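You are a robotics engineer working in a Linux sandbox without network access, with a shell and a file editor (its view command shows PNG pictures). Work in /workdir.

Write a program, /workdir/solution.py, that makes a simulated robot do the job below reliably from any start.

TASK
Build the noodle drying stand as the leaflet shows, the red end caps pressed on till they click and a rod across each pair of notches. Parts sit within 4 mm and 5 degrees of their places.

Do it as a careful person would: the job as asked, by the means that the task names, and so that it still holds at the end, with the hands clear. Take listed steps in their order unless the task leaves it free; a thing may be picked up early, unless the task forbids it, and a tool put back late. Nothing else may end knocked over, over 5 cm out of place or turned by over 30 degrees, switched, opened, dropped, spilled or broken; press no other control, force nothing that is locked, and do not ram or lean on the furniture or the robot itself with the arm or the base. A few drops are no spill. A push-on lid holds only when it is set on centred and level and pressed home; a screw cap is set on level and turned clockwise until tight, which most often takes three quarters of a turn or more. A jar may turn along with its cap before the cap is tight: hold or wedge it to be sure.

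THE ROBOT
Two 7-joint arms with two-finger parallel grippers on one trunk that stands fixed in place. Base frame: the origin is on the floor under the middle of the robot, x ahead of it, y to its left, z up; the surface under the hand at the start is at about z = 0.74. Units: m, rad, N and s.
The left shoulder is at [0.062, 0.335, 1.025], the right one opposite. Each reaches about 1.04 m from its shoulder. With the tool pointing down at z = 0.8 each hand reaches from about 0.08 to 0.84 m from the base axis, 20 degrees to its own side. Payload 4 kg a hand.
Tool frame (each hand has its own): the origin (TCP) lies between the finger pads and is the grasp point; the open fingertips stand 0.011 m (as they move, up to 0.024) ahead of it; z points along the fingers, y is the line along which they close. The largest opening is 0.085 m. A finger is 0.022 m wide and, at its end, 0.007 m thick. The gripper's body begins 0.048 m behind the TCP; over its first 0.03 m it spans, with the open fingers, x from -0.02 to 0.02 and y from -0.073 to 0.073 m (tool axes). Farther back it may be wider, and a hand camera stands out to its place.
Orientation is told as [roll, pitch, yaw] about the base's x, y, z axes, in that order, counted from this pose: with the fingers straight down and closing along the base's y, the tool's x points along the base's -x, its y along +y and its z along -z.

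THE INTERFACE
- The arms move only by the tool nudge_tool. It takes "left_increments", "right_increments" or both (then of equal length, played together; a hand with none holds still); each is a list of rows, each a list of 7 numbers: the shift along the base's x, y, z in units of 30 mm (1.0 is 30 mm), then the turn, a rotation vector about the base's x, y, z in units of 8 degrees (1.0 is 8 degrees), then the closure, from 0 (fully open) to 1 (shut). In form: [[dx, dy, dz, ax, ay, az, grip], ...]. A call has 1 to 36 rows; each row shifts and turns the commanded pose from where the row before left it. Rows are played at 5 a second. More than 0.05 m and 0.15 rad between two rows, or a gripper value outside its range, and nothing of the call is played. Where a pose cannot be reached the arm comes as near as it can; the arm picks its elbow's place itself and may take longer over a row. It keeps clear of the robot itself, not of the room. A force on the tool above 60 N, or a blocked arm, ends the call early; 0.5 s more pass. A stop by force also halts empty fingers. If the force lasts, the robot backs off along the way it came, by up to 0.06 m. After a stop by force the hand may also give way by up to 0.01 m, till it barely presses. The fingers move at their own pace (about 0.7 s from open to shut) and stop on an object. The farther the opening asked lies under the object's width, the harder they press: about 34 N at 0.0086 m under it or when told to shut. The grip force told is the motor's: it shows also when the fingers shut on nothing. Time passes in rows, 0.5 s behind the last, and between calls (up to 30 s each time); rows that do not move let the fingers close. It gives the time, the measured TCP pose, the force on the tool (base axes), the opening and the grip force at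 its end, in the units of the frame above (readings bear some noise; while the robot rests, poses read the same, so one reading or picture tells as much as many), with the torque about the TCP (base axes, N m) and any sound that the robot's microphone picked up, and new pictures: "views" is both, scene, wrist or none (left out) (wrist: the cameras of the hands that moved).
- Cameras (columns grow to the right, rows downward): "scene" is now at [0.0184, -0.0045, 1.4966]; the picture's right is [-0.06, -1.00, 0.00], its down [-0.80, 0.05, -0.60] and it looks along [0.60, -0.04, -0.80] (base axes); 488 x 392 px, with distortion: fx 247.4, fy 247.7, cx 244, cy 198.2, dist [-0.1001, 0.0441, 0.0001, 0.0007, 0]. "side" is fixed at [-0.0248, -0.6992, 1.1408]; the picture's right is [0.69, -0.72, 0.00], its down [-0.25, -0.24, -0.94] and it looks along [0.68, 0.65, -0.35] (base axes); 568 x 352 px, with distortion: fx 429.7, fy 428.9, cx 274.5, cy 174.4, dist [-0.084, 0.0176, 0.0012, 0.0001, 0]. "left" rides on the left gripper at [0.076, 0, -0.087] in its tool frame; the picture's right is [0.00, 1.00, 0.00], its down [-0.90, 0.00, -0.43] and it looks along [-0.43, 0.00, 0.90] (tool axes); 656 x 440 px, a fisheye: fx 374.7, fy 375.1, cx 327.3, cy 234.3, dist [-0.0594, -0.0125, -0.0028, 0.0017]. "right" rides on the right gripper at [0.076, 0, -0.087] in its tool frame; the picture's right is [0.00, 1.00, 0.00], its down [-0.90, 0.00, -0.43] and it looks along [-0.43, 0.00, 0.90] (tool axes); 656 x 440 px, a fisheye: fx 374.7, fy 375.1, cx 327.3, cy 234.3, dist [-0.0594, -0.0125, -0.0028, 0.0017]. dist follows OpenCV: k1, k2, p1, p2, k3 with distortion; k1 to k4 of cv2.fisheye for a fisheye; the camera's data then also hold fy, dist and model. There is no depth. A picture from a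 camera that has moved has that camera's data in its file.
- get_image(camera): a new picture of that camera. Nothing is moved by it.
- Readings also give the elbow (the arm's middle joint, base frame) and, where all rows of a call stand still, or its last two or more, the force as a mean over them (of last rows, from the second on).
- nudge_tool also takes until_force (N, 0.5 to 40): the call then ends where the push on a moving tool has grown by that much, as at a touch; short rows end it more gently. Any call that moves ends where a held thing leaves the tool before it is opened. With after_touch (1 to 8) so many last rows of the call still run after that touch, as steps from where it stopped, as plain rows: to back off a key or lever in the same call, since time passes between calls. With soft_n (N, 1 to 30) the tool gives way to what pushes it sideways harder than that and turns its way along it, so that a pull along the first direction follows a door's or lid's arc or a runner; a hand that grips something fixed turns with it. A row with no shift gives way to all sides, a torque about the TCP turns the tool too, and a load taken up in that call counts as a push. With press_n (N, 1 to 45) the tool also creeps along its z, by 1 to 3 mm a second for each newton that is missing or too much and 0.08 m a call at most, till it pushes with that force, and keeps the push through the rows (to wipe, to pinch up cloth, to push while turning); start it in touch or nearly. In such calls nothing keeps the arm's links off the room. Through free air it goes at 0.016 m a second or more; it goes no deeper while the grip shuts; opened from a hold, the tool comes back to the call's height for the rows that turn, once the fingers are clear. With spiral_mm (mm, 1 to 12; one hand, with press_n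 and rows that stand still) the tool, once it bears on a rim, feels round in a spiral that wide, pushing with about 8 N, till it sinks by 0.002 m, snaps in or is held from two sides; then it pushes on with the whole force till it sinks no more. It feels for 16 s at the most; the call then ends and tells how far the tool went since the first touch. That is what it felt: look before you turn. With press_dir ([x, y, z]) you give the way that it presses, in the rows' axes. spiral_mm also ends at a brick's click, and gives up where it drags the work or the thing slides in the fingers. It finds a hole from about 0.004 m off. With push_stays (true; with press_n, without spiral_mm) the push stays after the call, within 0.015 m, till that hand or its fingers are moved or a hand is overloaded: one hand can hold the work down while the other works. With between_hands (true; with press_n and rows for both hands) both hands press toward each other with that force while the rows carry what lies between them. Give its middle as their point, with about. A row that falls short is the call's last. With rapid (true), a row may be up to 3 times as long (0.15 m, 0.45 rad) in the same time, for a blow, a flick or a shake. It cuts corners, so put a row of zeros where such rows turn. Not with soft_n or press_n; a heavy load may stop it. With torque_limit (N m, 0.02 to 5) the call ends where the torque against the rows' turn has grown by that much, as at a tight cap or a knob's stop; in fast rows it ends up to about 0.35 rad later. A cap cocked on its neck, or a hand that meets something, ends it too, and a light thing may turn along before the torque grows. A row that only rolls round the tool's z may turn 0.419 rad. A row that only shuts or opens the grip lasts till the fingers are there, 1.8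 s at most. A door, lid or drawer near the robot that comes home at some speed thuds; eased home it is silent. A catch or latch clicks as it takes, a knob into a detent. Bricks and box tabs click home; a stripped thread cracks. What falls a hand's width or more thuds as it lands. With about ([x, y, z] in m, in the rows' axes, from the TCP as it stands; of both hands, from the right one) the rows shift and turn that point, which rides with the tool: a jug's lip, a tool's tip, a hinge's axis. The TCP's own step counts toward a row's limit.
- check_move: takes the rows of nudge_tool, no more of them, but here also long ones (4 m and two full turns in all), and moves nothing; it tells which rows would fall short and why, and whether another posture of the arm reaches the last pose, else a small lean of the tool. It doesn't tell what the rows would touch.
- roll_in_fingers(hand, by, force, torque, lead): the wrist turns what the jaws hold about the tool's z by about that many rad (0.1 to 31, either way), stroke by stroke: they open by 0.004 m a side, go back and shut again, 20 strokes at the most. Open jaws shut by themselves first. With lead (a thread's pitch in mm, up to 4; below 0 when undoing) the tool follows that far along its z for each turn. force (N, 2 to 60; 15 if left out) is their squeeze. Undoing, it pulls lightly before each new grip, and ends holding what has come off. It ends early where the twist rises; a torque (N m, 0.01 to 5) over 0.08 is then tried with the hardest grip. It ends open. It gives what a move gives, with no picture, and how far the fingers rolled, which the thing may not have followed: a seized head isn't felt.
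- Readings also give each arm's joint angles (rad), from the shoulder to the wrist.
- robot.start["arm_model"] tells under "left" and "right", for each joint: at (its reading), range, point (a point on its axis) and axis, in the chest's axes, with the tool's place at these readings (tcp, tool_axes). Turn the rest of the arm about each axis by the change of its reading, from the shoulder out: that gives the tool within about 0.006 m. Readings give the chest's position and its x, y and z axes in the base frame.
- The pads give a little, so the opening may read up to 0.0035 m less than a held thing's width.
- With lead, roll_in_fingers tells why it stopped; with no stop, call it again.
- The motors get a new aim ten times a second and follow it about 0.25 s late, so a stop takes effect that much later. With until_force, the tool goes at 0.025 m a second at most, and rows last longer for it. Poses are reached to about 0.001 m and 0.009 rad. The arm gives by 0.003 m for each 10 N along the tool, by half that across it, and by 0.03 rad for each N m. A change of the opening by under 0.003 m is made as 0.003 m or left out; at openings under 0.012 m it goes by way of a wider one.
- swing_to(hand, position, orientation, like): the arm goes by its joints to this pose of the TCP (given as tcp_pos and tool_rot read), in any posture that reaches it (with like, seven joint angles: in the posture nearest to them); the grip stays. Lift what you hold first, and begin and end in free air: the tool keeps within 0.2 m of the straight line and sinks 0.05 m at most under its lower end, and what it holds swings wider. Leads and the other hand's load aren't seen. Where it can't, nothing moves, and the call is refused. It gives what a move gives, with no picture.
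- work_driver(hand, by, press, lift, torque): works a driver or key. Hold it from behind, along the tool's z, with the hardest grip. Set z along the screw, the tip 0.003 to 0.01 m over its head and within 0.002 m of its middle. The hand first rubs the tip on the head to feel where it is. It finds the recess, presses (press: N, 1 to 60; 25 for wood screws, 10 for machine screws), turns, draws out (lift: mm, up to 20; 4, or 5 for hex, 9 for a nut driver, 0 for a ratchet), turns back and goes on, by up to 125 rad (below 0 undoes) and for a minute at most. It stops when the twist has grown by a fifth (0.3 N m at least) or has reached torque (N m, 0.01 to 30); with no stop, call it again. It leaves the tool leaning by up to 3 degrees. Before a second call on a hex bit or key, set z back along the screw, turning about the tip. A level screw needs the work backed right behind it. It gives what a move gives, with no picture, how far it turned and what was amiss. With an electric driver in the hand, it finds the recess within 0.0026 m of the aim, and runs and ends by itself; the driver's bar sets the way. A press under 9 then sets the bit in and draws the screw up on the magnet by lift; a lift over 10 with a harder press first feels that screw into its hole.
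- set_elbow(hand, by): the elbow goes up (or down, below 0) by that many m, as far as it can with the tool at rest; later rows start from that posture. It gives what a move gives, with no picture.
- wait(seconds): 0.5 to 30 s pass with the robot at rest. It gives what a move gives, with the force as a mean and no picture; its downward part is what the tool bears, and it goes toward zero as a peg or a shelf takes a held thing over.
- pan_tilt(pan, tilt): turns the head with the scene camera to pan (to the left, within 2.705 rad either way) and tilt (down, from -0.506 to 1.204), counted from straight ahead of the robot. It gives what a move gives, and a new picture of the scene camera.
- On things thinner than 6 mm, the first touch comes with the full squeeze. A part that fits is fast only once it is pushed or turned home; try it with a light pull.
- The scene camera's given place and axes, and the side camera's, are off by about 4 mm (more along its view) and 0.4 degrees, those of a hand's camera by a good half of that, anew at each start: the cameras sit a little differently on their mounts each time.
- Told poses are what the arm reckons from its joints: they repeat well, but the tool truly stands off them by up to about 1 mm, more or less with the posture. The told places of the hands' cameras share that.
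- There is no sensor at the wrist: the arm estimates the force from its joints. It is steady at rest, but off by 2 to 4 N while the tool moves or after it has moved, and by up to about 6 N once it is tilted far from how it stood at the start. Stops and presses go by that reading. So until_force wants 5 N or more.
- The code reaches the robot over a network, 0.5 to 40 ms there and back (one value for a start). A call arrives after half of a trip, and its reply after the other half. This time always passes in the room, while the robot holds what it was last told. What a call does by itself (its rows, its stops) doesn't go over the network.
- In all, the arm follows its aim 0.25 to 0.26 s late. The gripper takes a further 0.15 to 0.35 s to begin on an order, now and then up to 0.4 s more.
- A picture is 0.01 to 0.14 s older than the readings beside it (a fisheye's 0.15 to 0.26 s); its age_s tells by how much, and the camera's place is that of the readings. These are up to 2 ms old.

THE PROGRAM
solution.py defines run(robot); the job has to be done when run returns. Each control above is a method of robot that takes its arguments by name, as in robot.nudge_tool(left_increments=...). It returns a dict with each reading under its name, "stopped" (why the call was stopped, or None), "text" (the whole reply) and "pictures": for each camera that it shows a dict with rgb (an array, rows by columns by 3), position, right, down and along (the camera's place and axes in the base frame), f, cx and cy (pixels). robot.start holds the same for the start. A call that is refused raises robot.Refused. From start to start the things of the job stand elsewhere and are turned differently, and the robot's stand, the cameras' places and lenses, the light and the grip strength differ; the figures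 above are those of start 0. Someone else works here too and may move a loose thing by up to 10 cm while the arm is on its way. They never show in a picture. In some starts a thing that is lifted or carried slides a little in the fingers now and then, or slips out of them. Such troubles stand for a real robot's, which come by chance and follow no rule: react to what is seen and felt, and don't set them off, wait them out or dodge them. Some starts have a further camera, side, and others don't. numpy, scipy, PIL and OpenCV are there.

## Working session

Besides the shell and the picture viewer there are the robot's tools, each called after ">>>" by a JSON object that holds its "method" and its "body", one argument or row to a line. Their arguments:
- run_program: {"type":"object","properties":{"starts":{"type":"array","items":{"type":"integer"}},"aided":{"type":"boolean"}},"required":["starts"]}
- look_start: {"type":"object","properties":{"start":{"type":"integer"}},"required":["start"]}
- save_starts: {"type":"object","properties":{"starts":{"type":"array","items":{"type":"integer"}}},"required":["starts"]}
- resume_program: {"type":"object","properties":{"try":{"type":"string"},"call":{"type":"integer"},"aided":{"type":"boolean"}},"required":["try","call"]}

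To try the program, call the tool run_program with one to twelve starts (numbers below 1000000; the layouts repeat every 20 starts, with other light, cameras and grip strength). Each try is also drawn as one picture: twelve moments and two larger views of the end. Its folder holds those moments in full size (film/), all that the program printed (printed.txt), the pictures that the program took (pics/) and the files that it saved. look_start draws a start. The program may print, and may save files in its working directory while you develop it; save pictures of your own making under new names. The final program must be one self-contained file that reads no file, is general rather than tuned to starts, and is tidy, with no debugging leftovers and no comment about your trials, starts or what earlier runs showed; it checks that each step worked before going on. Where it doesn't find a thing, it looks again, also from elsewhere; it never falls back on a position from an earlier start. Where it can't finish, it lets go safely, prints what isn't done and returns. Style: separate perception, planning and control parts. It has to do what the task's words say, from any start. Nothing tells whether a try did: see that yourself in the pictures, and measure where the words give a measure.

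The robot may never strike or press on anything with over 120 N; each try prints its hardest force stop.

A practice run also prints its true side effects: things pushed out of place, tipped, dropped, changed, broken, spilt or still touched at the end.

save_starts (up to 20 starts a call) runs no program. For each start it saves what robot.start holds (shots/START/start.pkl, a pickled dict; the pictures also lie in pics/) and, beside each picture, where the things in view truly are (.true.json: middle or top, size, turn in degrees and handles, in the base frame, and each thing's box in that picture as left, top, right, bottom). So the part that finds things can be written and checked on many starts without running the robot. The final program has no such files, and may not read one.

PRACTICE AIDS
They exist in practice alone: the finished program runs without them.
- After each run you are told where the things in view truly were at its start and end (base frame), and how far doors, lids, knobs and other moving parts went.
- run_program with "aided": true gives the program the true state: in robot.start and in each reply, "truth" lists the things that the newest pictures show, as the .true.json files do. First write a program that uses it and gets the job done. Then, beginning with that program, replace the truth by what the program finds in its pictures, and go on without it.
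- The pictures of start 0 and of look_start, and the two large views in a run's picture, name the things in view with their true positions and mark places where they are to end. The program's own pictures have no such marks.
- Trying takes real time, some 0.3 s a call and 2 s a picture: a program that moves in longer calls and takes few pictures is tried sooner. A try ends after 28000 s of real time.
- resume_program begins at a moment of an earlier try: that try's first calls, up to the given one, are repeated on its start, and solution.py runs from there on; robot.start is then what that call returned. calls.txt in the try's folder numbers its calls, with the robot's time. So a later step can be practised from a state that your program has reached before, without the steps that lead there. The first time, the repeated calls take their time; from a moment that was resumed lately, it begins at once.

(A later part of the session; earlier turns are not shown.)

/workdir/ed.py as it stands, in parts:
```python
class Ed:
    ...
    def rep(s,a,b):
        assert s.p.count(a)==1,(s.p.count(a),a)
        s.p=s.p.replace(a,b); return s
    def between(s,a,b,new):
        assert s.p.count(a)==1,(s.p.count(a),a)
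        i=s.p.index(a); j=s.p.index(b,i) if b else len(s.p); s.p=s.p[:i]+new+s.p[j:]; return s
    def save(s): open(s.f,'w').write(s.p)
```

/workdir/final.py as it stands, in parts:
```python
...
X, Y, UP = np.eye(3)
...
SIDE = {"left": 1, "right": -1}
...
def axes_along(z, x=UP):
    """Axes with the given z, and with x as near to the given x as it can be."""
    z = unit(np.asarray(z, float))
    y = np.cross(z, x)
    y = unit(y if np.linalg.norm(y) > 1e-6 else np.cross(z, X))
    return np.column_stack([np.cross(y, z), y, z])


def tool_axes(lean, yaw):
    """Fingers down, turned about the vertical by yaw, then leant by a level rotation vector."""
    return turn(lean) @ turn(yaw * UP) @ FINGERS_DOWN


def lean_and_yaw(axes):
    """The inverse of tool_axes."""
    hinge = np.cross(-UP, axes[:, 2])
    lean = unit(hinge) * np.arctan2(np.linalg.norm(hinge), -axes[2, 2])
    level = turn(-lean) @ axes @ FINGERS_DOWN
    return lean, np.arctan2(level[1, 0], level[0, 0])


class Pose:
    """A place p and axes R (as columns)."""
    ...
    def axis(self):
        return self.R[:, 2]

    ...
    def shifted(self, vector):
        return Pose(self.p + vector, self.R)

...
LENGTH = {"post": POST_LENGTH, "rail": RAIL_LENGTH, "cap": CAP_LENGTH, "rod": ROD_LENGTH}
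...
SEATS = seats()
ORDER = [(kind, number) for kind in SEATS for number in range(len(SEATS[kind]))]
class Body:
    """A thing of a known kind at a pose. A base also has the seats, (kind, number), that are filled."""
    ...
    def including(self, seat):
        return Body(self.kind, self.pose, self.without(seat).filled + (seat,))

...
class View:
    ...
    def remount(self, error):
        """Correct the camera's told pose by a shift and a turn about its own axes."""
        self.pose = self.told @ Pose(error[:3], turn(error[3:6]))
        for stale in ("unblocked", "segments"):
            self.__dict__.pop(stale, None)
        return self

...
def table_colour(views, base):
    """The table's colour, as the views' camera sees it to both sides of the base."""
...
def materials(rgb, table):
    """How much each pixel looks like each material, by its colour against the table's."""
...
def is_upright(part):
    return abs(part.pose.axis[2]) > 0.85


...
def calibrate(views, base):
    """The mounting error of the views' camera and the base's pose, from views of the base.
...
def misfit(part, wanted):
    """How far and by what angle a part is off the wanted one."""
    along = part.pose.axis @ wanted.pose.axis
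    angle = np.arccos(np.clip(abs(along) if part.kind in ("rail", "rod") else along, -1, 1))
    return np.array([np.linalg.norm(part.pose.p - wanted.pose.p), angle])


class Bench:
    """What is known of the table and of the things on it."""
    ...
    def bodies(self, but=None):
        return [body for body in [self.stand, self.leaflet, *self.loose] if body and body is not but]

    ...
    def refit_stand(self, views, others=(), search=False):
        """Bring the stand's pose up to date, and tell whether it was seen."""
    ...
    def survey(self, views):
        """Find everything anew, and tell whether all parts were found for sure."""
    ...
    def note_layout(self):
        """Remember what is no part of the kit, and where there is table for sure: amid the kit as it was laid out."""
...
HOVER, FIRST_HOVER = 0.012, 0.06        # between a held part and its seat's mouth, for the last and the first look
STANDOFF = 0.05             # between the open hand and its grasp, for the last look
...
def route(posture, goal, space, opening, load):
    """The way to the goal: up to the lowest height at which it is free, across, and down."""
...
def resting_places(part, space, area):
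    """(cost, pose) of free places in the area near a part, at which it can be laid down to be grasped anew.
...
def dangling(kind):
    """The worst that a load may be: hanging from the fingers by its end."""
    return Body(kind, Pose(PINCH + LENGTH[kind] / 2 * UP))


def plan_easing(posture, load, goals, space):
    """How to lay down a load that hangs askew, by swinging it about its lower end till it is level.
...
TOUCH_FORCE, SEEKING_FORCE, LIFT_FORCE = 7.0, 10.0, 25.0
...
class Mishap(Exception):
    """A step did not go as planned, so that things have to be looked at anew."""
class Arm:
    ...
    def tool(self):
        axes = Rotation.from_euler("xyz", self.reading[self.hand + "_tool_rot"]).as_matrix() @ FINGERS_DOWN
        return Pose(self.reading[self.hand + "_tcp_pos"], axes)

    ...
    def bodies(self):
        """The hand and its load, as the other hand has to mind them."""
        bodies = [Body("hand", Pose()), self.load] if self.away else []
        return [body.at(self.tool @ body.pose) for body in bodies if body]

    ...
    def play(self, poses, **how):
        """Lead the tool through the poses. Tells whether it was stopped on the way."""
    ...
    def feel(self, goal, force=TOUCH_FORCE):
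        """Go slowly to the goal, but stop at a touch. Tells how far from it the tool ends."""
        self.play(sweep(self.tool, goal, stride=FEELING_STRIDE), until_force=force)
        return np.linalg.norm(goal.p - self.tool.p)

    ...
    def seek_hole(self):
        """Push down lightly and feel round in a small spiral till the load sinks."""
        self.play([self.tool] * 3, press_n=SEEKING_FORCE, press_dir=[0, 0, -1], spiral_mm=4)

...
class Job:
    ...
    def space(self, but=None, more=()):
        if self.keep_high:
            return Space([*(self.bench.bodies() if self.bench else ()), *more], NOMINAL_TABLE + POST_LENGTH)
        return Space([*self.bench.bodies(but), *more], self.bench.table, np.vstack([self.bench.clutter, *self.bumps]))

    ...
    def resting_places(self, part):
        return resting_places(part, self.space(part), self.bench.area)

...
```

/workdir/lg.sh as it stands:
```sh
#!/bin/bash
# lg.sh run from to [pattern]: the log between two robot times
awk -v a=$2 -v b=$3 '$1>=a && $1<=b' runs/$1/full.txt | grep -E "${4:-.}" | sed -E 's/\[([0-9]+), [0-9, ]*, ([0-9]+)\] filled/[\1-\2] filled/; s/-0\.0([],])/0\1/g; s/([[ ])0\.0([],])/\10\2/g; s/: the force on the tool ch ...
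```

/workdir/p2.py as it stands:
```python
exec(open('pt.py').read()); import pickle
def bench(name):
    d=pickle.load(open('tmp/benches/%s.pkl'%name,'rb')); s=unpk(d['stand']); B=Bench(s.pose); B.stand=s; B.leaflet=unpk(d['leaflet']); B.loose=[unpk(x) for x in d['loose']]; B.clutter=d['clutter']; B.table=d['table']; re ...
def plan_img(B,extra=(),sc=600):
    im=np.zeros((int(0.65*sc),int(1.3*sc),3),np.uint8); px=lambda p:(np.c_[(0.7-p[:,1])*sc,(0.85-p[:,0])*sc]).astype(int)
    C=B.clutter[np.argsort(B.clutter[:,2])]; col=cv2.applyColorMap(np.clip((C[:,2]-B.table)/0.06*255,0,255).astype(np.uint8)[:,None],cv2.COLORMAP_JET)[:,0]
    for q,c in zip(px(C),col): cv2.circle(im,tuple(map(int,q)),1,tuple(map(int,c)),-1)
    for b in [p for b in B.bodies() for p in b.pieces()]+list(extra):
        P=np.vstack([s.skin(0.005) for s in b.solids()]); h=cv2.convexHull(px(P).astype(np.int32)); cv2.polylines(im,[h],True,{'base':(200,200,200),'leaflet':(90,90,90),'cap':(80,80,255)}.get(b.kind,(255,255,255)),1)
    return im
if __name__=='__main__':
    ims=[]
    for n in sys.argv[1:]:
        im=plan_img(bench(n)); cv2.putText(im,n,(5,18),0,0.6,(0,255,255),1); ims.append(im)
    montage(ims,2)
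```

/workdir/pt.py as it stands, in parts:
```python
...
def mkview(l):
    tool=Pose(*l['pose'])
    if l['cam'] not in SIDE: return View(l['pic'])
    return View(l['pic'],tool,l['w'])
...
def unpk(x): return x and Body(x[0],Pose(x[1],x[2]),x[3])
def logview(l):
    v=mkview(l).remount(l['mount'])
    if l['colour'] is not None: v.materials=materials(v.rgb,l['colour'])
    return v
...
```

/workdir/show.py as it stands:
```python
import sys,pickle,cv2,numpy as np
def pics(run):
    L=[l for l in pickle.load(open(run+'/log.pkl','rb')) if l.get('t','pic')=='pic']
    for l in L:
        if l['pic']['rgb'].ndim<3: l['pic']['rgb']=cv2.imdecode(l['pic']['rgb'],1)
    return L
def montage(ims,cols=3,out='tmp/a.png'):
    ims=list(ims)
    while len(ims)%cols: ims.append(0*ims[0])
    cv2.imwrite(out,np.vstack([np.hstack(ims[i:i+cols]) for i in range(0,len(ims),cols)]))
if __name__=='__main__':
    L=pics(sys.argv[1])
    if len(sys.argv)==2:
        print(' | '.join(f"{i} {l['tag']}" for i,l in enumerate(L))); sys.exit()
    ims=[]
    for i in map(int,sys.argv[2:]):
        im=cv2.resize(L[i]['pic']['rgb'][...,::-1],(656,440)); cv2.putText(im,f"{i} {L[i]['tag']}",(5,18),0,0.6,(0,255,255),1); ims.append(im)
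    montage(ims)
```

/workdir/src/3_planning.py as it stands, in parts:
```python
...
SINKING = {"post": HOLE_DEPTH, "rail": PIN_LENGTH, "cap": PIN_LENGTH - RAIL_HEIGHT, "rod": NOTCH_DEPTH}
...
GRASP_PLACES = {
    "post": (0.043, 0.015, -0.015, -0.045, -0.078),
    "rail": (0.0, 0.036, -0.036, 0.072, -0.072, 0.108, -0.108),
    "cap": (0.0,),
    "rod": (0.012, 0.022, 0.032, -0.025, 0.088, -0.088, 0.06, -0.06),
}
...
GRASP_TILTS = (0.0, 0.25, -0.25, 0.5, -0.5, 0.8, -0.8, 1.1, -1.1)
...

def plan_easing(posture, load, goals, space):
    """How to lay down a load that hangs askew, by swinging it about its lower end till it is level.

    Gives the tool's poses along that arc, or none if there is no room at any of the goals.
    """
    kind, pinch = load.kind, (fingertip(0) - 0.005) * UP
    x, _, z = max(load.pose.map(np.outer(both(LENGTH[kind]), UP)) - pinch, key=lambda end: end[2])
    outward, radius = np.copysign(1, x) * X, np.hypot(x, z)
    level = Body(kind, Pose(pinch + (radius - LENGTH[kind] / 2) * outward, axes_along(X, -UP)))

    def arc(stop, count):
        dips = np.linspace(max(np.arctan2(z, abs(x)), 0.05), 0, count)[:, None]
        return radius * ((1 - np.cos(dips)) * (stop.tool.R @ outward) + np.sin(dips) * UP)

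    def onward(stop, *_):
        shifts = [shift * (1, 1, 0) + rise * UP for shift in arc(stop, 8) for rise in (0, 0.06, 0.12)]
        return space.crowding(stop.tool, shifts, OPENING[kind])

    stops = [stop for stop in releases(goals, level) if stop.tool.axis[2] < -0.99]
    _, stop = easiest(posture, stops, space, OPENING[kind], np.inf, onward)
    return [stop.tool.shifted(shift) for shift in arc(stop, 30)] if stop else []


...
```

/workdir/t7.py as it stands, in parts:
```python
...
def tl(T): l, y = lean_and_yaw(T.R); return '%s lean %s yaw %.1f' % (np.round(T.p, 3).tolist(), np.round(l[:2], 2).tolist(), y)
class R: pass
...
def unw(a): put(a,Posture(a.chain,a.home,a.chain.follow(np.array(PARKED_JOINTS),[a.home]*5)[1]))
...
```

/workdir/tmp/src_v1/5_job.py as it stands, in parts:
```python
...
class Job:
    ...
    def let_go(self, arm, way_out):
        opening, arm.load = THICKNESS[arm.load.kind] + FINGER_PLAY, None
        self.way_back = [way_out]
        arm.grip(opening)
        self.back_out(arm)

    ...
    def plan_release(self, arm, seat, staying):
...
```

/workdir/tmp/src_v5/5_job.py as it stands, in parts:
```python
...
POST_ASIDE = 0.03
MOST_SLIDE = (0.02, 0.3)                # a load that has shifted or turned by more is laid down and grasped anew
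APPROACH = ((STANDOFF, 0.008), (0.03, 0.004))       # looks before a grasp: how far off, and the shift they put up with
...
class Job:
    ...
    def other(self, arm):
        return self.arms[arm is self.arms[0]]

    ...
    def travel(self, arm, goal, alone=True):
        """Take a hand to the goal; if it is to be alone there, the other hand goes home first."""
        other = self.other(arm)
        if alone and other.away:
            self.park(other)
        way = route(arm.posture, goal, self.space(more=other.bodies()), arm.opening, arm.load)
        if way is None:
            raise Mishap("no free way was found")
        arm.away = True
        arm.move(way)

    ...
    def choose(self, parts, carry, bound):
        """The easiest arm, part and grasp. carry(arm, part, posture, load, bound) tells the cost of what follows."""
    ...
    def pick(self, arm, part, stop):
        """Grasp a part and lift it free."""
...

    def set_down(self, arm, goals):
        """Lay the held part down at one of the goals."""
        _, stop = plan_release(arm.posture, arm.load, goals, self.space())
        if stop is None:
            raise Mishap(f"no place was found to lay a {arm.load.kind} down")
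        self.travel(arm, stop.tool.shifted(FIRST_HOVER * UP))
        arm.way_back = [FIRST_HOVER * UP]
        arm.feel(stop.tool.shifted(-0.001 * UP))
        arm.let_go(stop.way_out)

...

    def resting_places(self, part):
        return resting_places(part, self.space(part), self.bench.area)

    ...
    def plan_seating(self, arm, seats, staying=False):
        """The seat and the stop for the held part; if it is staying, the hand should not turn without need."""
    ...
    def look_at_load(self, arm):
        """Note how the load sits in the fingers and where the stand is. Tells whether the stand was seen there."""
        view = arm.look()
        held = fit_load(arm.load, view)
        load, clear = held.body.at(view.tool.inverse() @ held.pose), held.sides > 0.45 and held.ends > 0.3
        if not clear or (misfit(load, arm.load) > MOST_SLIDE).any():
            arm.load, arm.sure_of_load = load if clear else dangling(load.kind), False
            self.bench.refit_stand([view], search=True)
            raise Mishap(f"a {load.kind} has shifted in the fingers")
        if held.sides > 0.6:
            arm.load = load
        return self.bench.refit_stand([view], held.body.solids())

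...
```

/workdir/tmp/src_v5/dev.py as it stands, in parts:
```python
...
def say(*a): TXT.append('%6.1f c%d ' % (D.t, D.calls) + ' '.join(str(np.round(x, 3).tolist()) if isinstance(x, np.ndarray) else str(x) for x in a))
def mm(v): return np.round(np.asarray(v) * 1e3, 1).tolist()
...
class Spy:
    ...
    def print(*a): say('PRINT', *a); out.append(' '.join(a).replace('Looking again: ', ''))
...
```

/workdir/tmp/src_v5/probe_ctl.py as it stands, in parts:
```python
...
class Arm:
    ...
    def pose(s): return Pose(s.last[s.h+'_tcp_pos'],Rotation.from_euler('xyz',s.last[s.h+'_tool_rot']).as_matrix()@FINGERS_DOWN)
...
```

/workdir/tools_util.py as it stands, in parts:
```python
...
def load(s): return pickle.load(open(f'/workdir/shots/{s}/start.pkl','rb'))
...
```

>>> {"method": "run_program", "body": {
  "starts": [580,583,586,589],
  "aided": true
}}

```text
start 580: the program ran to its end; ended at 145 s after 76 calls; force stops 0; side effects: none; picture: runs/030_start580/film.png
truly, at the start (base frame, m): wooden base middle [0.576, -0.102, 0.755], turned -93.0 degrees; post middle [0.658, -0.387, 0.831], turned -90.0 degrees; post middle [0.603, -0.387, 0.831], turned -90.0 degrees; post middle [0.548, -0.387, 0.831], turned -90.0 degrees; post middle [0.493, -0.387, 0.831], turned -90.0 degrees; notched rail middle [0.455, -0.122, 0.75], turned -87.0 degrees; notched rail middle [0.403, -0.025, 0.75], turned -90.0 degrees; noodle rod middle [0.555, 0.085, 0.758], turned -90.0 degrees; noodle rod middle [0.529, 0.119, 0.758], turned -91.0 degrees; noodle rod middle [0.533, 0.156, 0.758], turned -90.0 degrees; noodle rod middle [0.533, 0.19, 0.758], turned -90.0 degrees; noodle rod middle [0.533, 0.228, 0.758], turned -90.0 degrees; noodle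 rod middle [0.562, 0.31, 0.746], turned -95.0 degrees; red end cap middle [0.784, -0.343, 0.751], turned -34.0 degrees; red end cap middle [0.543, -0.286, 0.751], turned 85.0 degrees; red end cap middle [0.409, -0.278, 0.751], turned -101.0 degrees
truly, at the end (base frame, m): wooden base middle [0.576, -0.102, 0.755], turned -93.0 degrees; post middle [0.658, -0.387, 0.831], turned -90.0 degrees; post middle [0.603, -0.387, 0.831], turned -90.0 degrees; post middle [0.441, 0.067, 0.772], turned -137.0 degrees; post middle [0.644, 0.016, 0.836], turned -93.0 degrees; notched rail middle [0.455, -0.122, 0.75], turned -87.0 degrees; notched rail middle [0.402, -0.025, 0.75], turned -90.0 degrees; noodle rod middle [0.555, 0.085, 0.758], turned -90.0 degrees; noodle rod middle [0.529, 0.119, 0.758], turned -91.0 degrees; noodle rod middle [0.533, 0.156, 0.758], turned -90.0 degrees; noodle rod middle [0.533, 0.19, 0.758], turned -90.0 degrees; noodle rod middle [0.533, 0.228, 0.758], turned -90.0 degrees; noodle rod middle [0.562, 0.31, 0.746], turned -95.0 degrees; red end cap middle [0.784, -0.343, 0.751], turned -34.0 degrees; red end cap middle [0.543, -0.286, 0.751], turned 85.0 degrees; red end cap middle [0.409, -0.278, 0.751], turned -101.0 degrees
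PRETEND post. | no place was found to lay a post down. | no place was found to lay a post down. | no place was found to lay a post down. | no place was found to lay a post down. | no place was found to lay a post down. | no place was found to lay a post down. | no place was found to lay a post down. | no place was found to lay a post down. | Giving up: too many things went wrong. | On withdrawing: no place was found to lay a post down. | On withdrawing: no place was found to lay a post down. | Not done: post 2, post 3, post 4, rail 1, rail 2, cap 1, cap 2, cap 3, cap 4, rod 1, rod 2, rod 3, rod 4, rod 5, rod 6. cpu 20 pics 27

start 583: the program ran to its end; ended at 113 s after 59 calls; force stops 0; side effects: none; picture: runs/030_start583/film.png
truly, at the start (base frame, m): wooden base middle [0.482, -0.115, 0.755], turned -86.0 degrees; post middle [0.558, -0.387, 0.831], turned -90.0 degrees; post middle [0.503, -0.387, 0.831], turned -90.0 degrees; post middle [0.448, -0.387, 0.831], turned -90.0 degrees; post middle [0.393, -0.387, 0.831], turned -90.0 degrees; notched rail middle [0.361, -0.097, 0.75], turned -90.0 degrees; notched rail middle [0.295, -0.124, 0.75], turned -87.0 degrees; noodle rod middle [0.433, 0.084, 0.758], turned -90.0 degrees; noodle rod middle [0.433, 0.12, 0.758], turned -90.0 degrees; noodle rod middle [0.433, 0.156, 0.758], turned -90.0 degrees; noodle rod middle [0.427, 0.192, 0.758], turned -91.0 degrees; noodle rod middle [0.433, 0.228, 0.758], turned -90.0 degrees; noodle rod middle [0.375, 0.296, 0.746], turned -107.0 degrees; red end cap middle [0.538, -0.342, 0.751], turned 18.0 degrees; red end cap middle [0.462, -0.304, 0.751], turned -82.0 degrees; red end cap middle [0.34, -0.317, 0.751], turned 172.0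 degrees
truly, at the end (base frame, m): wooden base middle [0.482, -0.115, 0.755], turned -86.0 degrees; post middle [0.558, -0.387, 0.831], turned -90.0 degrees; post middle [0.535, 0.011, 0.836], turned -80.0 degrees; post middle [0.448, -0.387, 0.831], turned -90.0 degrees; post middle [0.393, -0.387, 0.831], turned -90.0 degrees; notched rail middle [0.361, -0.097, 0.75], turned -90.0 degrees; notched rail middle [0.295, -0.124, 0.75], turned -87.0 degrees; noodle rod middle [0.433, 0.084, 0.758], turned -90.0 degrees; noodle rod middle [0.433, 0.12, 0.758], turned -90.0 degrees; noodle rod middle [0.433, 0.156, 0.758], turned -90.0 degrees; noodle rod middle [0.427, 0.192, 0.758], turned -91.0 degrees; noodle rod middle [0.433, 0.228, 0.758], turned -90.0 degrees; noodle rod middle [0.375, 0.296, 0.746], turned -107.0 degrees; red end cap middle [0.538, -0.342, 0.751], turned 18.0 degrees; red end cap middle [0.462, -0.304, 0.751], turned -82.0 degrees; red end cap middle [0.34, -0.317, 0.751], turned 172.0 degrees
PRETEND post. | no place was found to lay a post down. | no place was found to lay a post down. | no place was found to lay a post down. | no place was found to lay a post down. | no place was found to lay a post down. | no place was found to lay a post down. | no place was found to lay a post down. | no place was found to lay a post down. | Giving up: too many things went wrong. | On withdrawing: no place was found to lay a post down. | On withdrawing: no place was found to lay a post down. | Not done: post 1, post 2, post 3, post 4, rail 1, rail 2, cap 1, cap 2, cap 3, cap 4, rod 1, rod 2, rod 3, rod 4, rod 5, rod 6. cpu 14 pics 22

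start 586: the program ran to its end; ended at 144 s after 78 calls; force stops 0; side effects: none; picture: runs/030_start586/film.png
truly, at the start (base frame, m): wooden base middle [0.433, -0.133, 0.755], turned -92.0 degrees; post middle [0.508, -0.437, 0.831], turned -90.0 degrees; post middle [0.453, -0.437, 0.831], turned -90.0 degrees; post middle [0.398, -0.437, 0.831], turned -90.0 degrees; post middle [0.343, -0.437, 0.831], turned -90.0 degrees; notched rail middle [0.314, -0.157, 0.75], turned -88.0 degrees; notched rail middle [0.246, -0.19, 0.75], turned -88.0 degrees; noodle rod middle [0.383, 0.034, 0.758], turned -90.0 degrees; noodle rod middle [0.39, 0.07, 0.758], turned -90.0 degrees; noodle rod middle [0.404, 0.106, 0.758], turned -89.0 degrees; noodle rod middle [0.383, 0.14, 0.758], turned -90.0 degrees; noodle rod middle [0.374, 0.175, 0.758], turned -90.0 degrees; noodle rod middle [0.387, 0.261, 0.746], turned -85.0 degrees; red end cap middle [0.429, -0.37, 0.751], turned -22.0 degrees; red end cap middle [0.394, -0.325, 0.751], turned -113.0 degrees; red end cap middle [0.34, -0.351, 0.751], turned -101.0 degrees
truly, at the end (base frame, m): wooden base middle [0.433, -0.133, 0.755], turned -92.0 degrees; post middle [0.497, -0.013, 0.836], turned -92.0 degrees; post middle [0.376, -0.009, 0.836], turned -90.0 degrees; post middle [0.398, -0.437, 0.831], turned -90.0 degrees; post middle [0.343, -0.437, 0.831], turned -90.0 degrees; notched rail middle [0.314, -0.157, 0.75], turned -88.0 degrees; notched rail middle [0.246, -0.19, 0.75], turned -88.0 degrees; noodle rod middle [0.383, 0.034, 0.758], turned -90.0 degrees; noodle rod middle [0.39, 0.07, 0.758], turned -90.0 degrees; noodle rod middle [0.404, 0.106, 0.758], turned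 -89.0 degrees; noodle rod middle [0.383, 0.14, 0.758], turned -90.0 degrees; noodle rod middle [0.374, 0.175, 0.758], turned -90.0 degrees; noodle rod middle [0.387, 0.261, 0.746], turned -85.0 degrees; red end cap middle [0.429, -0.37, 0.751], turned -22.0 degrees; red end cap middle [0.394, -0.325, 0.751], turned -113.0 degrees; red end cap middle [0.34, -0.351, 0.751], turned -101.0 degrees
PRETEND post. | no place was found to lay a post down. | no place was found to lay a post down. | no place was found to lay a post down. | no place was found to lay a post down. | no place was found to lay a post down. | no place was found to lay a post down. | no place was found to lay a post down. | no place was found to lay a post down. | Giving up: too many things went wrong. | On withdrawing: no place was found to lay a post down. | On withdrawing: no place was found to lay a post down. | Not done: post 2, post 3, post 4, rail 1, rail 2, cap 1, cap 2, cap 3, cap 4, rod 1, rod 2, rod 3, rod 4, rod 5, rod 6. cpu 14 pics 27

start 589: the program ran to its end; ended at 276 s after 142 calls; force stops 0; side effects: none; picture: runs/030_start589/film.png
truly, at the start (base frame, m): wooden base middle [0.533, -0.047, 0.755], turned -90.0 degrees; post middle [0.608, -0.337, 0.831], turned -90.0 degrees; post middle [0.553, -0.337, 0.831], turned -90.0 degrees; post middle [0.498, -0.337, 0.831], turned -90.0 degrees; post middle [0.443, -0.337, 0.831], turned -90.0 degrees; notched rail middle [0.417, -0.065, 0.75], turned -93.0 degrees; notched rail middle [0.345, -0.138, 0.75], turned -90.0 degrees; noodle rod middle [0.482, 0.132, 0.758], turned -90.0 degrees; noodle rod middle [0.47, 0.17, 0.758], turned -91.0 degrees; noodle rod middle [0.483, 0.206, 0.758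], turned -90.0 degrees; noodle rod middle [0.544, 0.241, 0.758], turned -87.0 degrees; noodle rod middle [0.483, 0.278, 0.758], turned -90.0 degrees; noodle rod middle [0.483, 0.312, 0.758], turned -90.0 degrees; red end cap middle [0.568, -0.266, 0.751], turned -119.0 degrees; red end cap middle [0.396, -0.273, 0.751], turned 114.0 degrees; red end cap middle [0.458, -0.283, 0.751], turned -103.0 degrees
truly, at the end (base frame, m): wooden base middle [0.533, -0.047, 0.755], turned -90.0 degrees; post middle [0.593, 0.075, 0.836], turned -135.0 degrees; post middle [0.593, -0.169, 0.836], turned -90.0 degrees; post middle [0.473, 0.075, 0.836], turned -90.0 degrees; post middle [0.473, -0.169, 0.836], turned -90.0 degrees; notched rail middle [0.417, -0.065, 0.75], turned -93.0 degrees; notched rail middle [0.345, -0.138, 0.75], turned -90.0 degrees; noodle rod middle [0.482, 0.132, 0.758], turned -90.0 degrees; noodle rod middle [0.47, 0.17, 0.758], turned -91.0 degrees; noodle rod middle [0.483, 0.206, 0.758], turned -90.0 degrees; noodle rod middle [0.544, 0.241, 0.758], turned -87.0 degrees; noodle rod middle [0.483, 0.278, 0.758], turned -90.0 degrees; noodle rod middle [0.483, 0.312, 0.758], turned -90.0 degrees; red end cap middle [0.568, -0.266, 0.751], turned -119.0 degrees; red end cap middle [0.396, -0.273, 0.751], turned 114.0 degrees; red end cap middle [0.458, -0.283, 0.751], turned -103.0 degrees
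PRETEND post. | no place was found to lay a post down. | no place was found to lay a post down. | no place was found to lay a post down. | no place was found to lay a post down. | no place was found to lay a post down. | no place was found to lay a post down. | no place was found to lay a post down. | no place was found to lay a post down. | Giving up: too many things went wrong. | On withdrawing: no place was found to lay a post down. | On withdrawing: no place was found to lay a post down. | Not done: post 4, rail 1, rail 2, cap 1, cap 2, cap 3, cap 4, rod 1, rod 2, rod 3, rod 4, rod 5, rod 6. cpu 44 pics 51
```

```bash
cd /workdir && cat pt.py && cat p4.py | head -60 && ./lg.sh 030_start583 95 113
```

```text
import sys,time,importlib.util
import glob
exec(''.join(open(f).read() for f in sorted(glob.glob('src/[1-5]_*.py'))))
from show import pics,montage
def mkview(l):
    tool=Pose(*l['pose'])
    if l['cam'] not in SIDE: return View(l['pic'])
    return View(l['pic'],tool,l['w'])
def draw(v,bodies,others=(),sc=1,mask=True):
    im=np.clip(v.rgb,0,255).astype(np.uint8)[...,::-1].copy()
    if mask: im[v.unblocked<0.5]+=np.uint8([40,0,0])
    im=cv2.resize(im,None,fx=sc,fy=sc,interpolation=cv2.INTER_CUBIC)
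    for b in bodies:
        m=Matches(v,b,[s for o in bodies if o is not b for s in o.solids()]+list(others),2.0)
        for p,ok in zip(v.project(m.points),m.found&(np.abs(m.offsets)<1.3)):
            cv2.circle(im,tuple(np.round(((p+0.5)*sc-0.5)*16).astype(int)),12,(0,255,0) if ok else (255,0,255),-1,cv2.LINE_AA,4)
    return im

def setup(r):
    L=pics(r); out={}
    for h in SIDE:
        V=[mkview(l) for l in L if l['cam']==h]
        b=fit_body(Body('base',find_base(V[0])),V[:1],(),LYING_FLAT,reaches=(12,8,6,4,2)).pose
        x,f=calibrate(V,b)
        for v in V: v.remount(x)
        c=table_colour(V,f)
        for v in V: v.materials=materials(v.rgb,c)
        out[h]=(V,f,c,x)
    return L,out

KIND={'noodle rod':'rod','notched rail':'rail','post':'post','red end cap':'cap','wooden base':'base'}
def tbody(t):
    k=KIND[t['name']]; y=np.radians(t['yaw'])
    if k=='base': R=turn((y+np.pi/2)*UP)
    elif k=='rail': R=axes_along(heading(y))
    elif t['tilt']>45: R=axes_along(heading(y+np.pi/2))
    else: R=np.eye(3)
    return Body(k,Pose(t['centre'],R))
def truths(L):
    T={}
    for l in L:
        for t in l['truth'] or []:
            if t['name'] in KIND: T[(t['name'],tuple(np.round(t['centre'],2)))]=t
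    return [tbody(t) for t in T.values()]
mm=lambda v:np.round(np.asarray(v)*1e3,1).tolist()

def unpk(x): return x and Body(x[0],Pose(x[1],x[2]),x[3])
def logview(l):
    v=mkview(l).remount(l['mount'])
    if l['colour'] is not None: v.materials=materials(v.rgb,l['colour'])
    return v
def crop(v,bodies,centre,half=70,sc=4,others=()):
    im=draw(v,bodies,others,sc=sc,mask=False); c=v.project(np.asarray(centre)); 
    return cv2.getRectSubPix(im,(2*half*sc,2*half*sc),tuple(float(x) for x in c*sc))
# offline planning for each fallen part: p4.py x names...
__name__='lib'; exec(open('t7.py').read()); exec(open('p2.py').read().split("import pickle\n")[1]); import pickle,re,tools_util
def job(name):
    lay=int(re.search(r'\d+',name).group())%20; rb=R(); rb.start=load(lay); J=Job(rb); J.bench=bench(name); J.keep_high=False
    pts=[tbody(t) for t in tools_util.truth(lay) if t['name'] in KIND]
    J.bench.area=Delaunay(np.vstack([p.pose.map(part_points(p.kind))[::7,:2] for p in pts]+[J.bench.leaflet.pose.map(np.outer(both(LEAFLET_WIDTH), Y))[:, :2]]))
    for a in J.arms: unw(a)
    return J,pts
class Done(Exception): pass
def emulate(J,part,seat,out):
    box=[part]
    def pick(arm,p,stop):
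        op=OPENING[p.kind]; c=J.space(p).crowding(stop.tool,stop.shifts(),op); loc=p.pose.unmap(stop.tool.p)[2]
        out.append('pick %s z%.3f lean%.1f c%.1f+%.1f'%(arm.hand[0],loc,np.arccos(-stop.tool.axis[2]),stop.cost,c)); arm.opening=op
        J.travel(arm,stop.entry); arm.go(stop.tool); J.bench.loose.remove(p); arm.load=in_hand(p,arm.tool); arm.opening=0; J.origin=(p,stop); arm.shift(first_lift(p)+stop.way_out)
    def place(arm,seats):
        seat,rel=J.plan_seating(arm,seats); c=J.space().crowding(rel.tool,rel.shifts(),OPENING[seat[0]]); J.travel(arm,rel.tool.shifted((SINKING[seat[0]]+HOVER)*UP))
        out.append('PLACE%d lean%.1f +%.1f s%.1f'%(seat[1],np.arccos(-rel.tool.axis[2]),c,mv.s)); raise Done
    def set_down(arm,goals):
        stop=easiest(arm.posture,releases(goals,arm.load),J.space(),OPENING[arm.load.kind])[1]
        if stop is None: out.append('NOPLACE'); raise Done
        J.travel(arm,stop.tool.shifted(0.035*UP)); P=stop.tool@arm.load.pose; k=arm.load.kind
        if k=='rail':
            Rs=[axes_along(P.axis*(1,1,0))@turn(q*np.pi/2*UP) for q in range(4)]; P=Pose((*P.p[:2],J.bench.table+0.0105),max(Rs,key=lambda R:R[:,0]@P.R[:,0]))
        box[0]=Body(k,P); J.bench.loose.append(box[0]); arm.load=None; arm.shift(stop.way_out); out.append('lay %s up%.1f lean%.1f'%(np.round(P.p[:2],2).tolist(),P.R[2,0] if k=='rail' else P.axis[2],np.arccos(-stop.tool.axis[2])))
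    def press(force,shift=0):
        J.bench.loose.remove(box[0]); box[0]=box[0].at(box[0].pose.shifted(shift)); J.bench.loose.append(box[0]); out.append('drag %s'%np.round(shift[:2],2).tolist())
    def stock(*a):
        for a in J.arms: unw(a); a.away=False
    def grasp(arm,p,stop,holder):
        s1=mv.s; arm.opening=OPENING[p.kind]; J.travel(arm,stop.entry,alone=False); arm.go(stop.tool); arm.load=in_hand(p,arm.tool); arm.opening=0
        out.append('pass %s s%.1f -> %s s%.1f z%.3f'%(np.round(holder.tool.axis,1).tolist(),s1,np.round(arm.tool.axis,1).tolist(),mv.s,p.pose.unmap(stop.tool.p)[2]))
    J.grasp=grasp
    J.pick,J.place,J.set_down,J.take_stock=pick,place,set_down,stock
    for a in J.arms: a.press=press; a.grip=lambda o,a=a:setattr(a,'opening',o); a.feel=lambda g,f=0,a=a:a.go(g)
    try:
        for _ in range(7):
            J.bench.is_in_the_way=lambda p:p is box[0]
            real=J.choose
            def choose(parts,g,b):
                if any(p is not box[0] for p in parts): raise Mishap('NONE')
                return Job.choose(J,parts,g,b)
            J.choose=choose; J.fill(seat)
        out.append('LOOP')
    except Done: pass
    except Mishap as m: out.append('FAIL '+str(m)[:20])
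def cases(name):
    J,pts=job(name)
    for i,p in enumerate(J.bench.loose):
        if any(q.kind==p.kind and np.linalg.norm(q.pose.p-p.pose.p)<0.004 for q in pts): continue
        if p.kind=='post' and is_upright(p) or p.kind=='rod' and abs(p.pose.p[2]-0.758)<0.003: continue
        yield i,p
def runcase(name,i):
    J,_=job(name); B=J.bench; p=B.loose[i]; K=list(SEATS); before=K[:K.index(p.kind)]
    for s in ORDER:
        if s[0] in before: B.stand=B.stand.including(s)
    B.loose=[q for q in B.loose if q.kind not in before]; seat=[s for s in ORDER if s[0]==p.kind and s not in B.stand.filled][0]
    out=[]; t=time.time(); emulate(J,p,seat,out); l=B.stand.pose.unmap(p.pose.p)
    print(name,i,p.kind,np.round(l,3).tolist(),'up%.1f'%(p.pose.R[2,0] if p.kind=='rail' else p.pose.axis[2]),'%.0fs'%(time.time()-t),' | '.join(out),flush=True)
if sys.argv[1]!='lib':
  95.2 c52     right 12 [0.5029, -0.3867, 0.9182] F [0.9, 1.8, -1.2] w 0.0161  
  99.4 c54 PRINT Looking again: PRETEND post.
  99.4 c54 EASE [0, 0, 107.5] [0, 0, 1.0]
  99.4 c54 PRINT Looking again: no place was found to lay a post down.
  99.4 c54 EASE [0, 0, 107.5] [0, 0, 1.0]
  99.4 c54 PRINT Looking again: no place was found to lay a post down.
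  99.4 c54 EASE [0, 0, 107.5] [0, 0, 1.0]
  99.4 c54 PRINT Looking again: no place was found to lay a post down.
  99.4 c54 EASE [0, 0, 107.5] [0, 0, 1.0]
  99.4 c54 PRINT Looking again: no place was found to lay a post down.
  99.4 c54 EASE [0, 0, 107.5] [0, 0, 1.0]
  99.4 c54 PRINT Looking again: no place was found to lay a post down.
  99.4 c54 EASE [0, 0, 107.5] [0, 0, 1.0]
  99.4 c54 PRINT Looking again: no place was found to lay a post down.
  99.4 c54 EASE [0, 0, 107.5] [0, 0, 1.0]
  99.4 c54 PRINT Looking again: no place was found to lay a post down.
  99.4 c54 EASE [0, 0, 107.5] [0, 0, 1.0]
  99.4 c54 PRINT Looking again: no place was found to lay a post down.
  99.4 c54 PRINT Giving up: too many things went wrong.
  99.4 c54 EASE [0, 0, 107.5] [0, 0, 1.0]
  99.4 c54 PRINT On withdrawing: no place was found to lay a post down.
  99.4 c54 EASE [0, 0, 107.5] [0, 0, 1.0]
  99.4 c54 PRINT On withdrawing: no place was found to lay a post down.
 105.4 c55     right 36 [0.5341, 0.012, 0.9126] F [1.6, -2.1, 1.0] w 0.0161 stopped in row 23 (right hand)
```

```bash
cd /workdir && sed -n '/import pickle/,$p' p2.py | head -50; cat tools_util.py; grep -n "def bench" -A14 t7.py; head -5 t7.py
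```

```text
exec(open('pt.py').read()); import pickle
def bench(name):
    d=pickle.load(open('tmp/benches/%s.pkl'%name,'rb')); s=unpk(d['stand']); B=Bench(s.pose); B.stand=s; B.leaflet=unpk(d['leaflet']); B.loose=[unpk(x) for x in d['loose']]; B.clutter=d['clutter']; B.table=d['table']; return B
def plan_img(B,extra=(),sc=600):
    im=np.zeros((int(0.65*sc),int(1.3*sc),3),np.uint8); px=lambda p:(np.c_[(0.7-p[:,1])*sc,(0.85-p[:,0])*sc]).astype(int)
    C=B.clutter[np.argsort(B.clutter[:,2])]; col=cv2.applyColorMap(np.clip((C[:,2]-B.table)/0.06*255,0,255).astype(np.uint8)[:,None],cv2.COLORMAP_JET)[:,0]
    for q,c in zip(px(C),col): cv2.circle(im,tuple(map(int,q)),1,tuple(map(int,c)),-1)
    for b in [p for b in B.bodies() for p in b.pieces()]+list(extra):
        P=np.vstack([s.skin(0.005) for s in b.solids()]); h=cv2.convexHull(px(P).astype(np.int32)); cv2.polylines(im,[h],True,{'base':(200,200,200),'leaflet':(90,90,90),'cap':(80,80,255)}.get(b.kind,(255,255,255)),1)
    return im
if __name__=='__main__':
    ims=[]
    for n in sys.argv[1:]:
        im=plan_img(bench(n)); cv2.putText(im,n,(5,18),0,0.6,(0,255,255),1); ims.append(im)
    montage(ims,2)
import pickle, json, glob, numpy as np, cv2
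def load(s): return pickle.load(open(f'/workdir/shots/{s}/start.pkl','rb'))
def truth(s):
    T={}
    for f in glob.glob(f'/workdir/shots/{s}/pics/*.true.json'):
        for t in json.load(open(f))['things']:
            T[(t['name'],tuple(t['centre']))]=t
    return [T[k] for k in sorted(T)]
exec(open('pt.py').read())
from tools_util import load
def tl(T): l, y = lean_and_yaw(T.R); return '%s lean %s yaw %.1f' % (np.round(T.p, 3).tolist(), np.round(l[:2], 2).tolist(), y)
class R: pass
def put(a,P):
```

```bash
cd /workdir && cat t7.py | head -30; ls tmp/benches | tr '\n' ' '; cat > t17.py <<'E'
# ease planning on a logged run: t17.py RUN
__name__='lib'; exec(open('t7.py').read()); import re,pickle
def jobfrom(r):
    L=pics('runs/'+r); lay=int(r.split('start')[1])%20
    line=[l for l in open('runs/%s/full.txt'%r) if 'SURVEY' in l][0]; idx=eval(re.search(r'\[[\d, ]+\]',line).group())
    V=[logview(L[i]) for i in idx]
    for h in SIDE:
        l=[l for l in L if l['cam']==h and l['colour'] is not None]
        VV=[mkview(x) for x in L[:20] if x['cam']==h]
        if l: m,c=l[0]['mount'],l[0]['colour']
        else: m,f=calibrate(VV,unpk(L[-1]['bodies'][0]).pose); c=table_colour(VV,f)
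        for i,v in zip(idx,V):
            if L[i]['cam']==h: v.remount(m); v.materials=materials(v.rgb,c)
    rb=R(); rb.start=load(lay); J=Job(rb); J.bench=B=Bench(unpk(L[21]['bodies'][0]).pose); B.survey(V); B.note_layout(); J.keep_high=False
    for a in J.arms: unw(a)
    return J
for r in sys.argv[1:]:
    J=jobfrom(r); B=J.bench
    for kind in SEATS:
        for k,seat in enumerate([s for s in ORDER if s[0]==kind]):
            p=[q for q in B.loose if q.kind==kind][0]; B.loose.remove(p)
            if k==0:
                arm=J.arms[int(p.pose.p[1]<0)]; t=time.time(); G=J.resting_places(p)
                arc=plan_easing(arm.posture,dangling(kind),G,J.space())
                print(r,kind,'goals',len(G),'lying',sum(abs(g.axis[2])<0.5 for c,g in G),'arc',len(arc),arc and tl(arc[-1]),'%.1fs'%(time.time()-t))
            B.stand=B.stand.including(seat)
E
python t17.py 030_start580 030_start583 030_start586 030_start589
```

```text
exec(open('pt.py').read())
from tools_util import load
def tl(T): l, y = lean_and_yaw(T.R); return '%s lean %s yaw %.1f' % (np.round(T.p, 3).tolist(), np.round(l[:2], 2).tolist(), y)
class R: pass
def put(a,P):
    a.reading=dict(a.reading); a.reading[a.hand+'_tcp_pos']=P.tool.p; a.reading[a.hand+'_tool_rot']=Rotation.from_matrix(P.tool.R@FINGERS_DOWN).as_euler('xyz'); a.reading[a.hand+'_joint angles']=P.joints
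def mv(self,poses):
    s,q=self.chain.follow(self.posture.joints,poses); put(self,Posture(self.chain,poses[-1],q)); mv.top=max(p.p[2] for p in poses); mv.s=s
Arm.move=mv
def unw(a): put(a,Posture(a.chain,a.home,a.chain.follow(np.array(PARKED_JOINTS),[a.home]*5)[1]))
Arm.unwind=unw
def mkjob(r):
    L,o=setup(f'runs/012_start{r}'); V=o['left'][0]+o['right'][0]; V=[V[i] for i in (5,6,7,8,9,15,16,17,18,19) if i<len(V)]
    rb=R(); rb.start=load(r); J=Job(rb); J.bench=Bench(o['right'][1]); J.bench.survey(V); J.keep_high=False
    for a in J.arms: unw(a)
    return J
if __name__=='__main__':
  for r in map(int,sys.argv[1:]):
    J=mkjob(r); print(r,[J.bench.lacking(k) for k in SEATS],J.bench.stand.filled,np.round(J.arms[0].posture.joints,1))
    for seat in ORDER:
        t=time.time(); goals=[(0,p) for p in alike(J.bench.stand.seated(seat))]; c=J.choose([p for p in J.bench.loose if p.kind==seat[0]],lambda p:goals); dt=time.time()-t
        if not c: print(seat,'NONE'); break
        a,part,stop=c; cr=J.space(part).crowding(stop.tool,stop.shifts(),THICKNESS[part.kind]+FINGER_PLAY); a.opening=THICKNESS[part.kind]+FINGER_PLAY
        J.travel(a,stop.entry); a.go(stop.tool); J.bench.loose.remove(part); a.load=in_hand(part,a.tool); a.opening=0; a.shift(first_lift(part)+stop.way_out*0.3)
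        t=time.time(); rel=J.plan_release(a,seat,False); J.travel(a,rel.tool.shifted((SINKING[seat[0]]+HOVER)*UP))
        print(seat[0],a.hand[0],'%.1fs'%dt,tl(stop.tool),'c%.1f+%.1f'%(stop.cost,cr),'->',tl(rel.tool),'top %.2f s%.1f %.1fs'%(mv.top,mv.s,time.time()-t))
        a.go(rel.tool); a.load=None; a.opening=0.03; a.go(rel.entry); J.bench.stand=J.bench.stand.including(seat)
d300a.pkl d300b.pkl d302a.pkl d302b.pkl d304a.pkl d304b.pkl d306a.pkl d306b.pkl d306c.pkl d309a.pkl d309b.pkl d309c.pkl d311a.pkl d311b.pkl d311c.pkl d313a.pkl d313b.pkl d313c.pkl d317a.pkl d317b.pkl n100_0.pkl n100_2.pkl n101_0.pkl n103_0.pkl n103_4.pkl n105_0.pkl n107_0.pkl n109_0.pkl n109_1.pkl n6_14.pkl 030_start580 post goals 84 lying 12 arc 0 [] 0.1s
030_start580 rail goals 0 lying 0 arc 0 [] 0.1s
030_start580 cap goals 216 lying 144 arc 30 [0.623, -0.306, 0.769] lean [0.0, -0.0] yaw 0.8 0.2s
030_start580 rod goals 60 lying 60 arc 30 [0.406, 0.077, 0.764] lean [0.0, -0.0] yaw 1.6 0.2s
030_start583 post goals 48 lying 0 arc 0 [] 0.1s
030_start583 rail goals 6 lying 6 arc 0 [] 0.1s
030_start583 cap goals 216 lying 144 arc 30 [0.338, -0.259, 0.769] lean [0.0, -0.0] yaw 1.6 0.3s
030_start583 rod goals 72 lying 72 arc 30 [0.308, -0.132, 0.765] lean [0.0, -0.0] yaw -1.6 0.3s
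030_start586 post goals 72 lying 0 arc 0 [] 0.1s
030_start586 rail goals 6 lying 6 arc 0 [] 0.1s
030_start586 cap goals 216 lying 144 arc 30 [0.428, -0.363, 0.769] lean [0.0, -0.0] yaw 1.6 0.1s
030_start586 rod goals 72 lying 72 arc 30 [0.254, -0.077, 0.764] lean [0.0, -0.0] yaw 1.6 0.2s
030_start589 post goals 72 lying 0 arc 0 [] 0.1s
030_start589 rail goals 6 lying 6 arc 30 [0.369, 0.048, 0.769] lean [0.0, -0.0] yaw 1.6 0.2s
030_start589 cap goals 216 lying 144 arc 30 [0.568, -0.257, 0.769] lean [0.0, -0.0] yaw 1.6 0.2s
030_start589 rod goals 72 lying 72 arc 30 [0.371, 0.012, 0.765] lean [0.0, -0.0] yaw 1.6 0.3s
```

```bash
cd /workdir && python - <<'E'
from ed import Ed
e=Ed('src/5_job.py')
e.rep('''        way = route(arm.posture, goal, self.space(more=other.bodies()), arm.opening, arm.load)
''','''        way = route(arm.posture, goal, self.space(more=other.bodies()), arm.opening, arm.burden())
''')
e.between('    def set_down(self, arm, goals):','    def resting_places(self, part):','''    def set_down(self, arm, goals, height=FIRST_HOVER):
        """Lay the held part down at one of the goals, feeling the way from a height over it."""
        _, stop = plan_release(arm.posture, arm.load, goals, self.space())
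        if stop is None:
            raise Mishap(f"no place was found to lay a {arm.load.kind} down")
        self.travel(arm, stop.tool.shifted(height * UP))
        arm.way_back = [height * UP]
        if arm.feel(stop.tool.shifted(-0.001 * UP)) > HOVER and arm.load.kind == "post":
            arm.seek_hole()
        arm.let_go(stop.way_out)

    def ease_down(self, arm, goals):
        """Lay down a part that may hang askew: lower it till it touches, and swing it level about that end."""
        height = (LENGTH[arm.load.kind] + HOVER) * UP
        arc = [] if is_upright(self.origin) else plan_easing(arm.posture, arm.askew, goals, self.space())
        if not arc:
            return self.set_down(arm, goals, height[2])
        spot = Pose((*arc[0].p[:2], arc[-1].p[2]), arc[0].R)
        self.travel(arm, spot.shifted(height))
        arm.way_back = [height]
        left = arm.feel(spot)
        if left > HOVER:
            scale = left / (arc[0].p[2] - spot.p[2])
            way = [arm.tool.shifted((pose.p - arc[0].p) * np.minimum(scale, (1, 1, scale))) for pose in arc]
            arm.play(way, until_force=LIFT_FORCE)
        arm.let_go(STANDOFF * UP)

''')
e.save()
E
grep -n "def resting_places" -B3 -A3 src/5_job.py; cat ed.py; grep -n "sure_of_load\|dangling" src/*.py
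```

```text
241-            arm.play(way, until_force=LIFT_FORCE)
242-        arm.let_go(STANDOFF * UP)
243-
244:    def resting_places(self, part):
245-        return resting_places(part, self.space(part), self.bench.area)
246-
247-    def lay_anew(self, parts, bound):
class Ed:
    def __init__(s,f): s.f=f; s.p=open(f).read()
    def rep(s,a,b):
        assert s.p.count(a)==1,(s.p.count(a),a)
        s.p=s.p.replace(a,b); return s
    def between(s,a,b,new):
        assert s.p.count(a)==1,(s.p.count(a),a)
        i=s.p.index(a); j=s.p.index(b,i) if b else len(s.p); s.p=s.p[:i]+new+s.p[j:]; return s
    def save(s): open(s.f,'w').write(s.p)
src/3_planning.py:414:def dangling(kind):
src/4_control.py:26:        self.sure_of_load = True    # whether the load is known to sit in the fingers as noted
src/4_control.py:78:                self.sure_of_load = False
src/5_job.py:190:        arm.load, arm.sure_of_load = in_hand(seen, arm.tool), True
src/5_job.py:303:            arm.load, arm.sure_of_load = load if clear else dangling(load.kind), False
src/5_job.py:445:                sure, arm.sure_of_load, self.keep_high = arm.sure_of_load, False, False
src/x_ease.py:12:        arm.sure_of_load = False
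src/x_ease.py:13:        if job.rng.uniform() < 0.6: arm.load = dangling(kind)
```

```bash
cd /workdir && python - <<'E'
from ed import Ed
e=Ed('src/5_job.py')
e.rep('arm.opening, arm.burden())','arm.opening, arm.load)')
e.rep('''        height = (LENGTH[arm.load.kind] + HOVER) * UP
        arc = [] if is_upright(self.origin) else plan_easing(arm.posture, arm.askew, goals, self.space())
        if not arc:
            return self.set_down(arm, goals, height[2])
''','''        height = LENGTH[arm.load.kind] + HOVER
        arc = [] if is_upright(self.origin) else plan_easing(arm.posture, arm.load, goals, self.space())
        if not arc:
            return self.set_down(arm, goals, height)
''')
e.rep('''        self.travel(arm, spot.shifted(height))
        arm.way_back = [height]
''','''        self.travel(arm, spot.shifted(height * UP))
        arm.way_back = [height * UP]
''')
e.rep('''        if not clear or (misfit(load, arm.load) > MOST_SLIDE).any():
            arm.load, arm.sure_of_load = load if clear else dangling(load.kind), False
            self.bench.refit_stand([view], search=True)
            raise Mishap(f"a {load.kind} has shifted in the fingers")
        if held.sides > 0.6:
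            arm.load = load
''','''        askew = load.kind in ("rail", "rod") and (misfit(load, arm.load) > MOST_SLIDE).any()
        if clear and held.sides > 0.6:
            arm.load = load
        if askew or not clear:
            arm.sure_of_load = False
            self.bench.refit_stand([view], search=True)
            raise Mishap(f"a {load.kind} has shifted in the fingers")
''')
e.rep('''                sure, arm.sure_of_load, self.keep_high = arm.sure_of_load, False, False
                if sure:
                    self.set_down(arm, [(-1, self.origin.pose)] + self.resting_places(self.origin))
                else:
                    self.ease_down(arm)
''','''                lay_down = self.set_down if arm.sure_of_load else self.ease_down
                arm.sure_of_load = self.keep_high = False
                lay_down(arm, [(-1, self.origin.pose)] + self.resting_places(self.origin))
''')
e.rep("# a load that has shifted or turned by more is laid down and grasped anew","# a rail or rod that has shifted or turned by more is laid down")
e.save()
e=Ed('src/3_planning.py').between('def dangling(kind):','def plan_easing','').save()
E
cat > src/x_ease.py <<'E'

# ---- practice only: pretend that loads hang askew ----
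_place = Job.place
def place(job, arm, seats):
    if not hasattr(job, 'rng'):
        job.rng = np.random.default_rng(int(abs(job.robot.start['left_tcp_pos'][2]) * 1e4))
        job.todo = {k: int(job.rng.integers(len(SEATS[k]))) + 1 for k in SEATS}
    if job.todo.get(arm.load.kind) == len(seats):
        kind = arm.load.kind; del job.todo[kind]
        if kind == 'rod':
            job.set_down(arm, [(-1, job.origin.pose)]); part = job.origin; job.bench.loose.append(part)
            old = GRASP_PLACES['rod'], GRASP_TILTS; s = job.rng.choice([1, -1])
            GRASP_PLACES['rod'] = (s * 0.085,); globals()['GRASP_TILTS'] = (1.1, -1.1, 0.95, -0.95, 0.8, -0.8)
            c = job.choose([part], lambda a, p, po, load, b: 0 if load.pose.p[2] > 0.03 else np.inf, 50)
            GRASP_PLACES['rod'], globals()['GRASP_TILTS'] = old
            if not c: raise Mishap('NO END GRASP')
            job.pick(*c); arm = c[0]
            job.travel(arm, Pose(job.bench.stand.pose.p + 0.42 * UP, tool_axes(np.zeros(3), lean_and_yaw(arm.tool.R)[1])))
            say('TRUE', mm(arm.load.pose.p), arm.load.pose.axis)
            arm.load = Body('rod', Pose((0.012, 0, 0.01), axes_along(X))); job.look_at_load(arm)
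            raise Mishap('NOT NOTICED')
        seat, stop = job.plan_seating(arm, seats)
        job.travel(arm, stop.tool.shifted((SINKING[kind] + FIRST_HOVER) * UP))
        arm.sure_of_load = False
        raise Mishap('PRETEND ' + kind)
    return _place(job, arm, seats)
Job.place = place
E
./mk.sh dev src/x_ease.py
```

```text
2333 final.py
```

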